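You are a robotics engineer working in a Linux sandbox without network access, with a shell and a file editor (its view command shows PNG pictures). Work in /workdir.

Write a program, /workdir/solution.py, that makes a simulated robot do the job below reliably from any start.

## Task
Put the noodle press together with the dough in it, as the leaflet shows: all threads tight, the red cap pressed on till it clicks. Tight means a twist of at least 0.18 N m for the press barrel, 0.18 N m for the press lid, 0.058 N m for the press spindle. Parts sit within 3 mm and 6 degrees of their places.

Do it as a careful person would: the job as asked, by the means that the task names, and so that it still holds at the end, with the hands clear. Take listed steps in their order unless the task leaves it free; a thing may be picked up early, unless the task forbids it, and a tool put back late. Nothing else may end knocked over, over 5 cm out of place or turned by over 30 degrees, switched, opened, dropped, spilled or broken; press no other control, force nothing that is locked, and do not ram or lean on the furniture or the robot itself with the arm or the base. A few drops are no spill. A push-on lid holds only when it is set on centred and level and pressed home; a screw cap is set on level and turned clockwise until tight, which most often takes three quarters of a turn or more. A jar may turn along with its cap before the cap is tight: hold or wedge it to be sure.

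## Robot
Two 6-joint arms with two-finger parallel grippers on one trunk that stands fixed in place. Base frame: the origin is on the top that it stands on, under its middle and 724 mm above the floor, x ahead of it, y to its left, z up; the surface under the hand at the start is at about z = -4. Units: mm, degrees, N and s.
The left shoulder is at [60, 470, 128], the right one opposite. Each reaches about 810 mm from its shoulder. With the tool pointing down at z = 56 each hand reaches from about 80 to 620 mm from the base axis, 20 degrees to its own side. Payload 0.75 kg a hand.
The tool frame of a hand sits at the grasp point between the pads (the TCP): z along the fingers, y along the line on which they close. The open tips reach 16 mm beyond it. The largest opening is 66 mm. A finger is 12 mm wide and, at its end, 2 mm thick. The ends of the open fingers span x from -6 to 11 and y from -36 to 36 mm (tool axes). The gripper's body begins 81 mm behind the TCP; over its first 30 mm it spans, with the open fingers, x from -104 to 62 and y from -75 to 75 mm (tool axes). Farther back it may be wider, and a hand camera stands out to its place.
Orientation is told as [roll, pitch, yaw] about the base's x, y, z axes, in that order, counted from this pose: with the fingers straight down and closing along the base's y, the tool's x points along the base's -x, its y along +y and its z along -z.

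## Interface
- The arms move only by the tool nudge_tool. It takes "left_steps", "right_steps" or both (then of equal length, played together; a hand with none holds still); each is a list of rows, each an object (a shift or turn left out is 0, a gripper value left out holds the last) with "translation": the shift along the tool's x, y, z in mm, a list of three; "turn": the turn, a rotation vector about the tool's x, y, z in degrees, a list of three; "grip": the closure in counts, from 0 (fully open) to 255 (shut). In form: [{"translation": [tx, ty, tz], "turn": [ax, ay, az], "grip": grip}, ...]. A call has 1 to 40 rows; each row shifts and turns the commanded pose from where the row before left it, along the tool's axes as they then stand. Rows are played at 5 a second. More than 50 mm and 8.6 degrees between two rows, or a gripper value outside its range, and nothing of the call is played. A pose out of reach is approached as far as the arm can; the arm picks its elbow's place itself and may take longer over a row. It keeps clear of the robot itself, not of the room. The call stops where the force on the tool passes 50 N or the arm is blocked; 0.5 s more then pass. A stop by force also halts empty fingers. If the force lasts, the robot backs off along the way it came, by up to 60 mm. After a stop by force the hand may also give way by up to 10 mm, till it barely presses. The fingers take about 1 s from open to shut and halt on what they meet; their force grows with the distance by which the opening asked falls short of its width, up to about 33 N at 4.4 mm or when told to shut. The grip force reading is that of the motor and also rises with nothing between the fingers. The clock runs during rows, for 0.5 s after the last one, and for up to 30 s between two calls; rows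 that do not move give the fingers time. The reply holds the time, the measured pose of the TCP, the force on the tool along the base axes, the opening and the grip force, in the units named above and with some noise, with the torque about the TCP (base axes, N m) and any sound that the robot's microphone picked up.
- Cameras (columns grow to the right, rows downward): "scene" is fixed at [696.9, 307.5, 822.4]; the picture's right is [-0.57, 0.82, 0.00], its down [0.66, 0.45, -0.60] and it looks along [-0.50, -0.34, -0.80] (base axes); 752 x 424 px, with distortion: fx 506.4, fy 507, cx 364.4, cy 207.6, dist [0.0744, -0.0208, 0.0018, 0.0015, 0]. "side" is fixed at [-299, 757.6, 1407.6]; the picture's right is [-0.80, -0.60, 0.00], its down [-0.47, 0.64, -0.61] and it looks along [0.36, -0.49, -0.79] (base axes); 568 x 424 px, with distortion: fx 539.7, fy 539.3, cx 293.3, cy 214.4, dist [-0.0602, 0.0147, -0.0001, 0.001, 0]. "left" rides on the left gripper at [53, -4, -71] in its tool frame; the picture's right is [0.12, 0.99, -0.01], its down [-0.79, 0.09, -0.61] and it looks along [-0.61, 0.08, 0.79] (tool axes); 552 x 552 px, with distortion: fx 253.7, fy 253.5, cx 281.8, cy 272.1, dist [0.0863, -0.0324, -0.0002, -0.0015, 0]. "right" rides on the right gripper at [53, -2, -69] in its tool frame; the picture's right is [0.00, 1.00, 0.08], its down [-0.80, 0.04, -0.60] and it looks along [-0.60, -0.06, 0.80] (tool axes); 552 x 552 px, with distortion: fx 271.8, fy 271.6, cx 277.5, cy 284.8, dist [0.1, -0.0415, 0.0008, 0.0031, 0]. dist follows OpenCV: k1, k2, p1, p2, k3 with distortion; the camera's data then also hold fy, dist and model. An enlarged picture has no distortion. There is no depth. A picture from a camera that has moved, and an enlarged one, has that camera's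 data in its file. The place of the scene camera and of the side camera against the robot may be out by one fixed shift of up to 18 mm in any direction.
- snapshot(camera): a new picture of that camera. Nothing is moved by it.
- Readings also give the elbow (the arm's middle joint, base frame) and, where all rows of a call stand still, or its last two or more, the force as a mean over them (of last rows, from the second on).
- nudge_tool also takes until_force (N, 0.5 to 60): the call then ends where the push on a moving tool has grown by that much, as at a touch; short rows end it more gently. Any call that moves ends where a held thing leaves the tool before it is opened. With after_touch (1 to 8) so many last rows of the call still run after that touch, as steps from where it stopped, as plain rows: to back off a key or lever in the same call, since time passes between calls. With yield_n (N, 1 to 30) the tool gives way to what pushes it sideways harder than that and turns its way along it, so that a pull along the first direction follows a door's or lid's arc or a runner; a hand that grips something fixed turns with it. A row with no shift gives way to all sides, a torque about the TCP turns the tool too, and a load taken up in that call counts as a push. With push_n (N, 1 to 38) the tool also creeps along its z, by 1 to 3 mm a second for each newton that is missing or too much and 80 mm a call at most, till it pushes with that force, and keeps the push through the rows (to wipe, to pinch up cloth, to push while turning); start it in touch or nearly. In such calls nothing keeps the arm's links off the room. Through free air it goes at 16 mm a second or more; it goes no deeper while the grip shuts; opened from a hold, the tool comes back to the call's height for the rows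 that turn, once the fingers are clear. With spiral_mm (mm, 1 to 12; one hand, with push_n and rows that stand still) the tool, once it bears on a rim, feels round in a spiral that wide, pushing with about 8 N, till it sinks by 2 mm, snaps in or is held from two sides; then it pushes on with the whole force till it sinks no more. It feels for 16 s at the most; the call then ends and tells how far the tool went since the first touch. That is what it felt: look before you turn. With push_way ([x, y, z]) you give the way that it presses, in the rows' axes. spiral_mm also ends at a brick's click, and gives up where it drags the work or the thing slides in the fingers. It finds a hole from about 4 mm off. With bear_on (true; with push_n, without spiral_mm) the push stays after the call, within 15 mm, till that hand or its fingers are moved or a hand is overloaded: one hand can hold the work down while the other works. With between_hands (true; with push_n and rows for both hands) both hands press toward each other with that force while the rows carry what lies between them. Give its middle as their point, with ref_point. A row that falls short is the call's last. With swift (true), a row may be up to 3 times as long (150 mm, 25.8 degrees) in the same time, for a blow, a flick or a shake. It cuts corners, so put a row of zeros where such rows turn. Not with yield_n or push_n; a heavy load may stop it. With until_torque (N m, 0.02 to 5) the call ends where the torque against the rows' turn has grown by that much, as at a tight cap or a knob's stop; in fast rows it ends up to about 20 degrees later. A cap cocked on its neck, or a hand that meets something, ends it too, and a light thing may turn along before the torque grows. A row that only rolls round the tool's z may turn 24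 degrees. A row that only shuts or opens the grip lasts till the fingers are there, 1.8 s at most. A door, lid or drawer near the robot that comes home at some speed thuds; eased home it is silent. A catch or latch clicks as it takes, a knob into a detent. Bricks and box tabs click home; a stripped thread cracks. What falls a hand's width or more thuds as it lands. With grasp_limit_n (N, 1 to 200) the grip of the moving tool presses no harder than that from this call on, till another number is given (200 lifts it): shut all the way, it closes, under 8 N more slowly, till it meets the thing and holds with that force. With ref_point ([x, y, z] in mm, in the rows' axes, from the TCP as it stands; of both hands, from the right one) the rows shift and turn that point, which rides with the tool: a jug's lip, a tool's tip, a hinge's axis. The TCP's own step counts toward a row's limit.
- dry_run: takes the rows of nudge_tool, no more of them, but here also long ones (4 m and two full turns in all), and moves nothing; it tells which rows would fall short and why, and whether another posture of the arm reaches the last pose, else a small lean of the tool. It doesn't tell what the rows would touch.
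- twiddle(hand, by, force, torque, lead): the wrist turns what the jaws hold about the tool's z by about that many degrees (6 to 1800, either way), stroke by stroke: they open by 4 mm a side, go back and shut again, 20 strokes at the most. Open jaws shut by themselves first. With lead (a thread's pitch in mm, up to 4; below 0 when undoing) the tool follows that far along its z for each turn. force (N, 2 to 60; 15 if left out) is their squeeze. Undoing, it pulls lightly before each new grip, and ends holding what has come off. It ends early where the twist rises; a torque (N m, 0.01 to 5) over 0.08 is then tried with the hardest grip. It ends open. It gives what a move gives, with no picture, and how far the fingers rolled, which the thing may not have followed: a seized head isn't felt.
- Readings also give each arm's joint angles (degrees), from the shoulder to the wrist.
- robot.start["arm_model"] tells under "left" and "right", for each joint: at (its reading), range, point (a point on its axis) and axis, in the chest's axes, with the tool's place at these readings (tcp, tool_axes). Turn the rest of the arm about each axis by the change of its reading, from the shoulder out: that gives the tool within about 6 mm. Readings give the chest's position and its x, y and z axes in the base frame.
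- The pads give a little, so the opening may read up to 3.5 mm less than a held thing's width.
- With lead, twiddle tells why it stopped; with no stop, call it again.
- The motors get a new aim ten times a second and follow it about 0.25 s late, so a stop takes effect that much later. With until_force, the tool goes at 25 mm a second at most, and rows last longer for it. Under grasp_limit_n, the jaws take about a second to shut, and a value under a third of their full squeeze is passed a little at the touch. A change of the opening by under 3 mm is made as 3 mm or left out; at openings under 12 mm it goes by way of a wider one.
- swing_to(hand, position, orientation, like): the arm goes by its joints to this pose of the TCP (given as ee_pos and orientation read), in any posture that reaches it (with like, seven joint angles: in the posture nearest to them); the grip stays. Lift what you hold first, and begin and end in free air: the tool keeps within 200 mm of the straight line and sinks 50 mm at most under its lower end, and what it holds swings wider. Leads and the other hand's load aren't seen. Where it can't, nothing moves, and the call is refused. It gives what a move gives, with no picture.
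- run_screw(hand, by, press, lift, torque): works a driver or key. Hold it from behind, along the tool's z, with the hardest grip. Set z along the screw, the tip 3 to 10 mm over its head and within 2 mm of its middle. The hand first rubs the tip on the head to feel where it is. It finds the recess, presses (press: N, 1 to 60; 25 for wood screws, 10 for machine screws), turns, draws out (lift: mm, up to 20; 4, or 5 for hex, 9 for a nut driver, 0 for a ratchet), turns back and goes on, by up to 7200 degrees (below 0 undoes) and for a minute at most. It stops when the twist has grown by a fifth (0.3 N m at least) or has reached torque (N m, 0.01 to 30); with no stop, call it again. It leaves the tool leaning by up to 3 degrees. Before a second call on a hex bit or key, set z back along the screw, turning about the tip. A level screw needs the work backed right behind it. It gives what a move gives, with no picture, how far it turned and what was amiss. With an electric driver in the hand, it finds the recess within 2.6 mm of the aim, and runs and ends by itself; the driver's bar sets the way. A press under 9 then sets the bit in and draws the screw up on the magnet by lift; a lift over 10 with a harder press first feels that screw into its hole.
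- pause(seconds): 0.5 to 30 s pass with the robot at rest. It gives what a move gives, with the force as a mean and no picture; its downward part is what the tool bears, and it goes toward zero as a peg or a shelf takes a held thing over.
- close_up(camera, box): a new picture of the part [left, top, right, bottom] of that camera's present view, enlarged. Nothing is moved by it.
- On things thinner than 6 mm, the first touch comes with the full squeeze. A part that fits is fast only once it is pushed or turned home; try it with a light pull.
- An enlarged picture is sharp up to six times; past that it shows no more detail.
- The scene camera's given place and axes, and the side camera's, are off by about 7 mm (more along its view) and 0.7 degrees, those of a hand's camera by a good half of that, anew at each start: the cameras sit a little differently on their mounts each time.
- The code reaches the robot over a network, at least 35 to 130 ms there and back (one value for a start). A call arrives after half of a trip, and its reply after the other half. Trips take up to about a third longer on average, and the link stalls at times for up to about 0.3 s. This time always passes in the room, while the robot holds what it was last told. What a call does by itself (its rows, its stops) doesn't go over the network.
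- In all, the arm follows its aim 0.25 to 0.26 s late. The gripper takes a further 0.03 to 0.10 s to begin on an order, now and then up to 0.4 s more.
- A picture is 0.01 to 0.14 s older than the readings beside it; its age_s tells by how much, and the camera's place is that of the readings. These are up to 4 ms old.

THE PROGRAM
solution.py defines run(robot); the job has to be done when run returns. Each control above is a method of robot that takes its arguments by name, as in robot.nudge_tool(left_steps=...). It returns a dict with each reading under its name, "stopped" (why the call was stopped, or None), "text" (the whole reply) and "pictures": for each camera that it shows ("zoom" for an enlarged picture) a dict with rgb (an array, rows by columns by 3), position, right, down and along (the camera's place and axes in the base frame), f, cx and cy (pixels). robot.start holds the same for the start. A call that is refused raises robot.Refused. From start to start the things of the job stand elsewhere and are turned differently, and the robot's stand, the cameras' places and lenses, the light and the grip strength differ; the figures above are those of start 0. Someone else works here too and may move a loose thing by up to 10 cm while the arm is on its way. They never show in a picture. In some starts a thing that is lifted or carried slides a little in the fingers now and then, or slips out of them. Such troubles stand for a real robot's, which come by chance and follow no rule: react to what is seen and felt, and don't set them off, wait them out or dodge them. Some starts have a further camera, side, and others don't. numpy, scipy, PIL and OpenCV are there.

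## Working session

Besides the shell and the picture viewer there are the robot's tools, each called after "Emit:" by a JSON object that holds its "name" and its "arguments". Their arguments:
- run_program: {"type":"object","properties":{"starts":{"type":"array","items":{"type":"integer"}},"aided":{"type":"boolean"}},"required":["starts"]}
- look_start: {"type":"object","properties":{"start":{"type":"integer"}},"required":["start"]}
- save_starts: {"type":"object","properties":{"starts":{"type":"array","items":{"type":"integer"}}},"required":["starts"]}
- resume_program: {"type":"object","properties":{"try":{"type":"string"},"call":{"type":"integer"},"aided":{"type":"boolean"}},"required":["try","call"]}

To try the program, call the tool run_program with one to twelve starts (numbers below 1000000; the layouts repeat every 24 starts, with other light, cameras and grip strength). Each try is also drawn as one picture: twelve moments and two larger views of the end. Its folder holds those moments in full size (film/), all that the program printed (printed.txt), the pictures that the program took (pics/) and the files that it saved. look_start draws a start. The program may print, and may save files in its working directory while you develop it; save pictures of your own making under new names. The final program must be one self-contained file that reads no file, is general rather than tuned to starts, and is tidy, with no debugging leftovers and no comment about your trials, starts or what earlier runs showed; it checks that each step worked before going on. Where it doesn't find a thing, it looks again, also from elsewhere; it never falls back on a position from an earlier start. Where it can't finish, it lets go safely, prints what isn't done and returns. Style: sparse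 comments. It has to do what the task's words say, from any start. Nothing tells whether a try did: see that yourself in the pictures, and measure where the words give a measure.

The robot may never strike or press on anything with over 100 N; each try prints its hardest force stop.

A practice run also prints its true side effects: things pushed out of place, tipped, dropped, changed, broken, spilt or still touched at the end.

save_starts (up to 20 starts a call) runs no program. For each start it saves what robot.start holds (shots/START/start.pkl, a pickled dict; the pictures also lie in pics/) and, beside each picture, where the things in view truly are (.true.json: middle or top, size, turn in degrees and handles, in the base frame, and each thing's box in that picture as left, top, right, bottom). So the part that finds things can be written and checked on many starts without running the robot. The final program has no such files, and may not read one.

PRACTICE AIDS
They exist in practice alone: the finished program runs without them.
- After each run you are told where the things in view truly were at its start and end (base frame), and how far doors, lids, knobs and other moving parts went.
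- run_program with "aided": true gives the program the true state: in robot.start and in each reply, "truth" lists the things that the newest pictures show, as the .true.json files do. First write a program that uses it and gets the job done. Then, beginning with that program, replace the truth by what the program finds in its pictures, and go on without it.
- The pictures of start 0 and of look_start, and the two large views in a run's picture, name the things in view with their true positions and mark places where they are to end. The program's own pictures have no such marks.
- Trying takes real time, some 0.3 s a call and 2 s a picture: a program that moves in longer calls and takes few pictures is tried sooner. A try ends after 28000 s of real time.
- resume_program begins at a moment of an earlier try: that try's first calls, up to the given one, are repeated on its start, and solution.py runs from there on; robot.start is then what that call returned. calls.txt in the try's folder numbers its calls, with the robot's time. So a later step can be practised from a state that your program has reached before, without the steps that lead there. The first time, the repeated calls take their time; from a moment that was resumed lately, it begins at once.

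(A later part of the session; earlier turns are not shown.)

View /workdir/v/slip170.png

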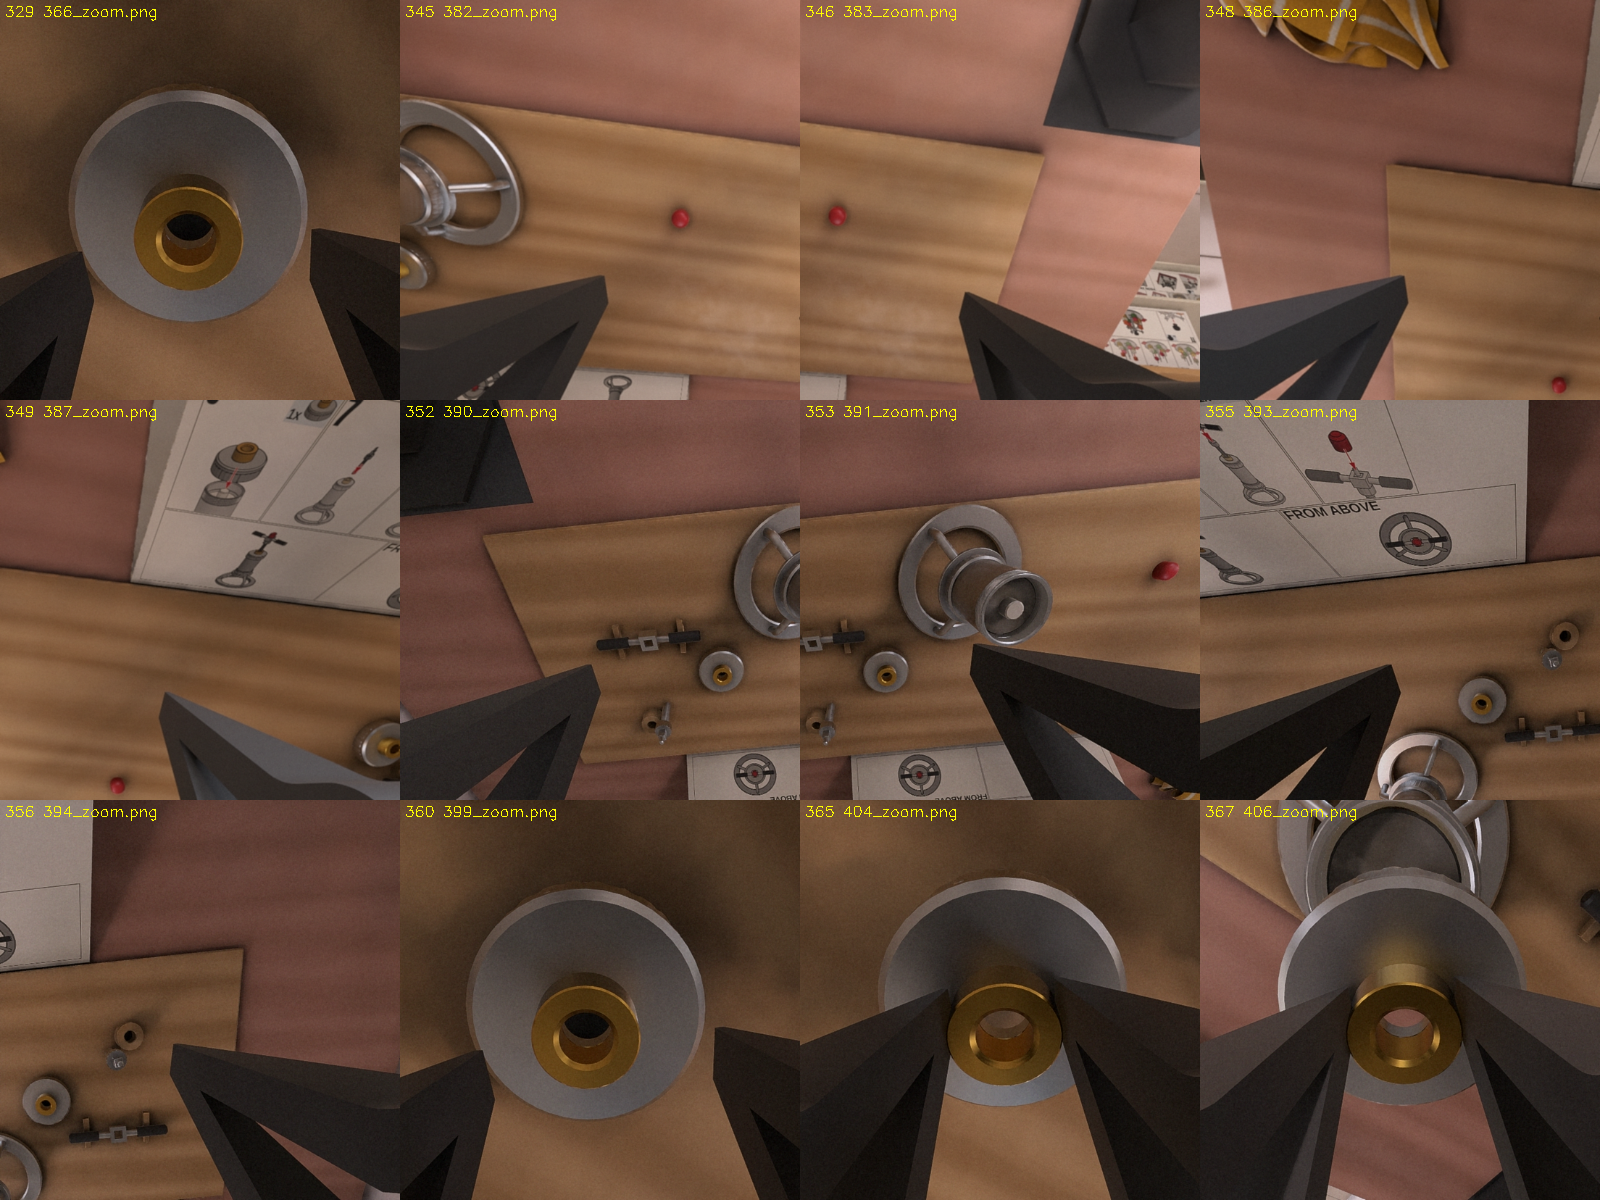

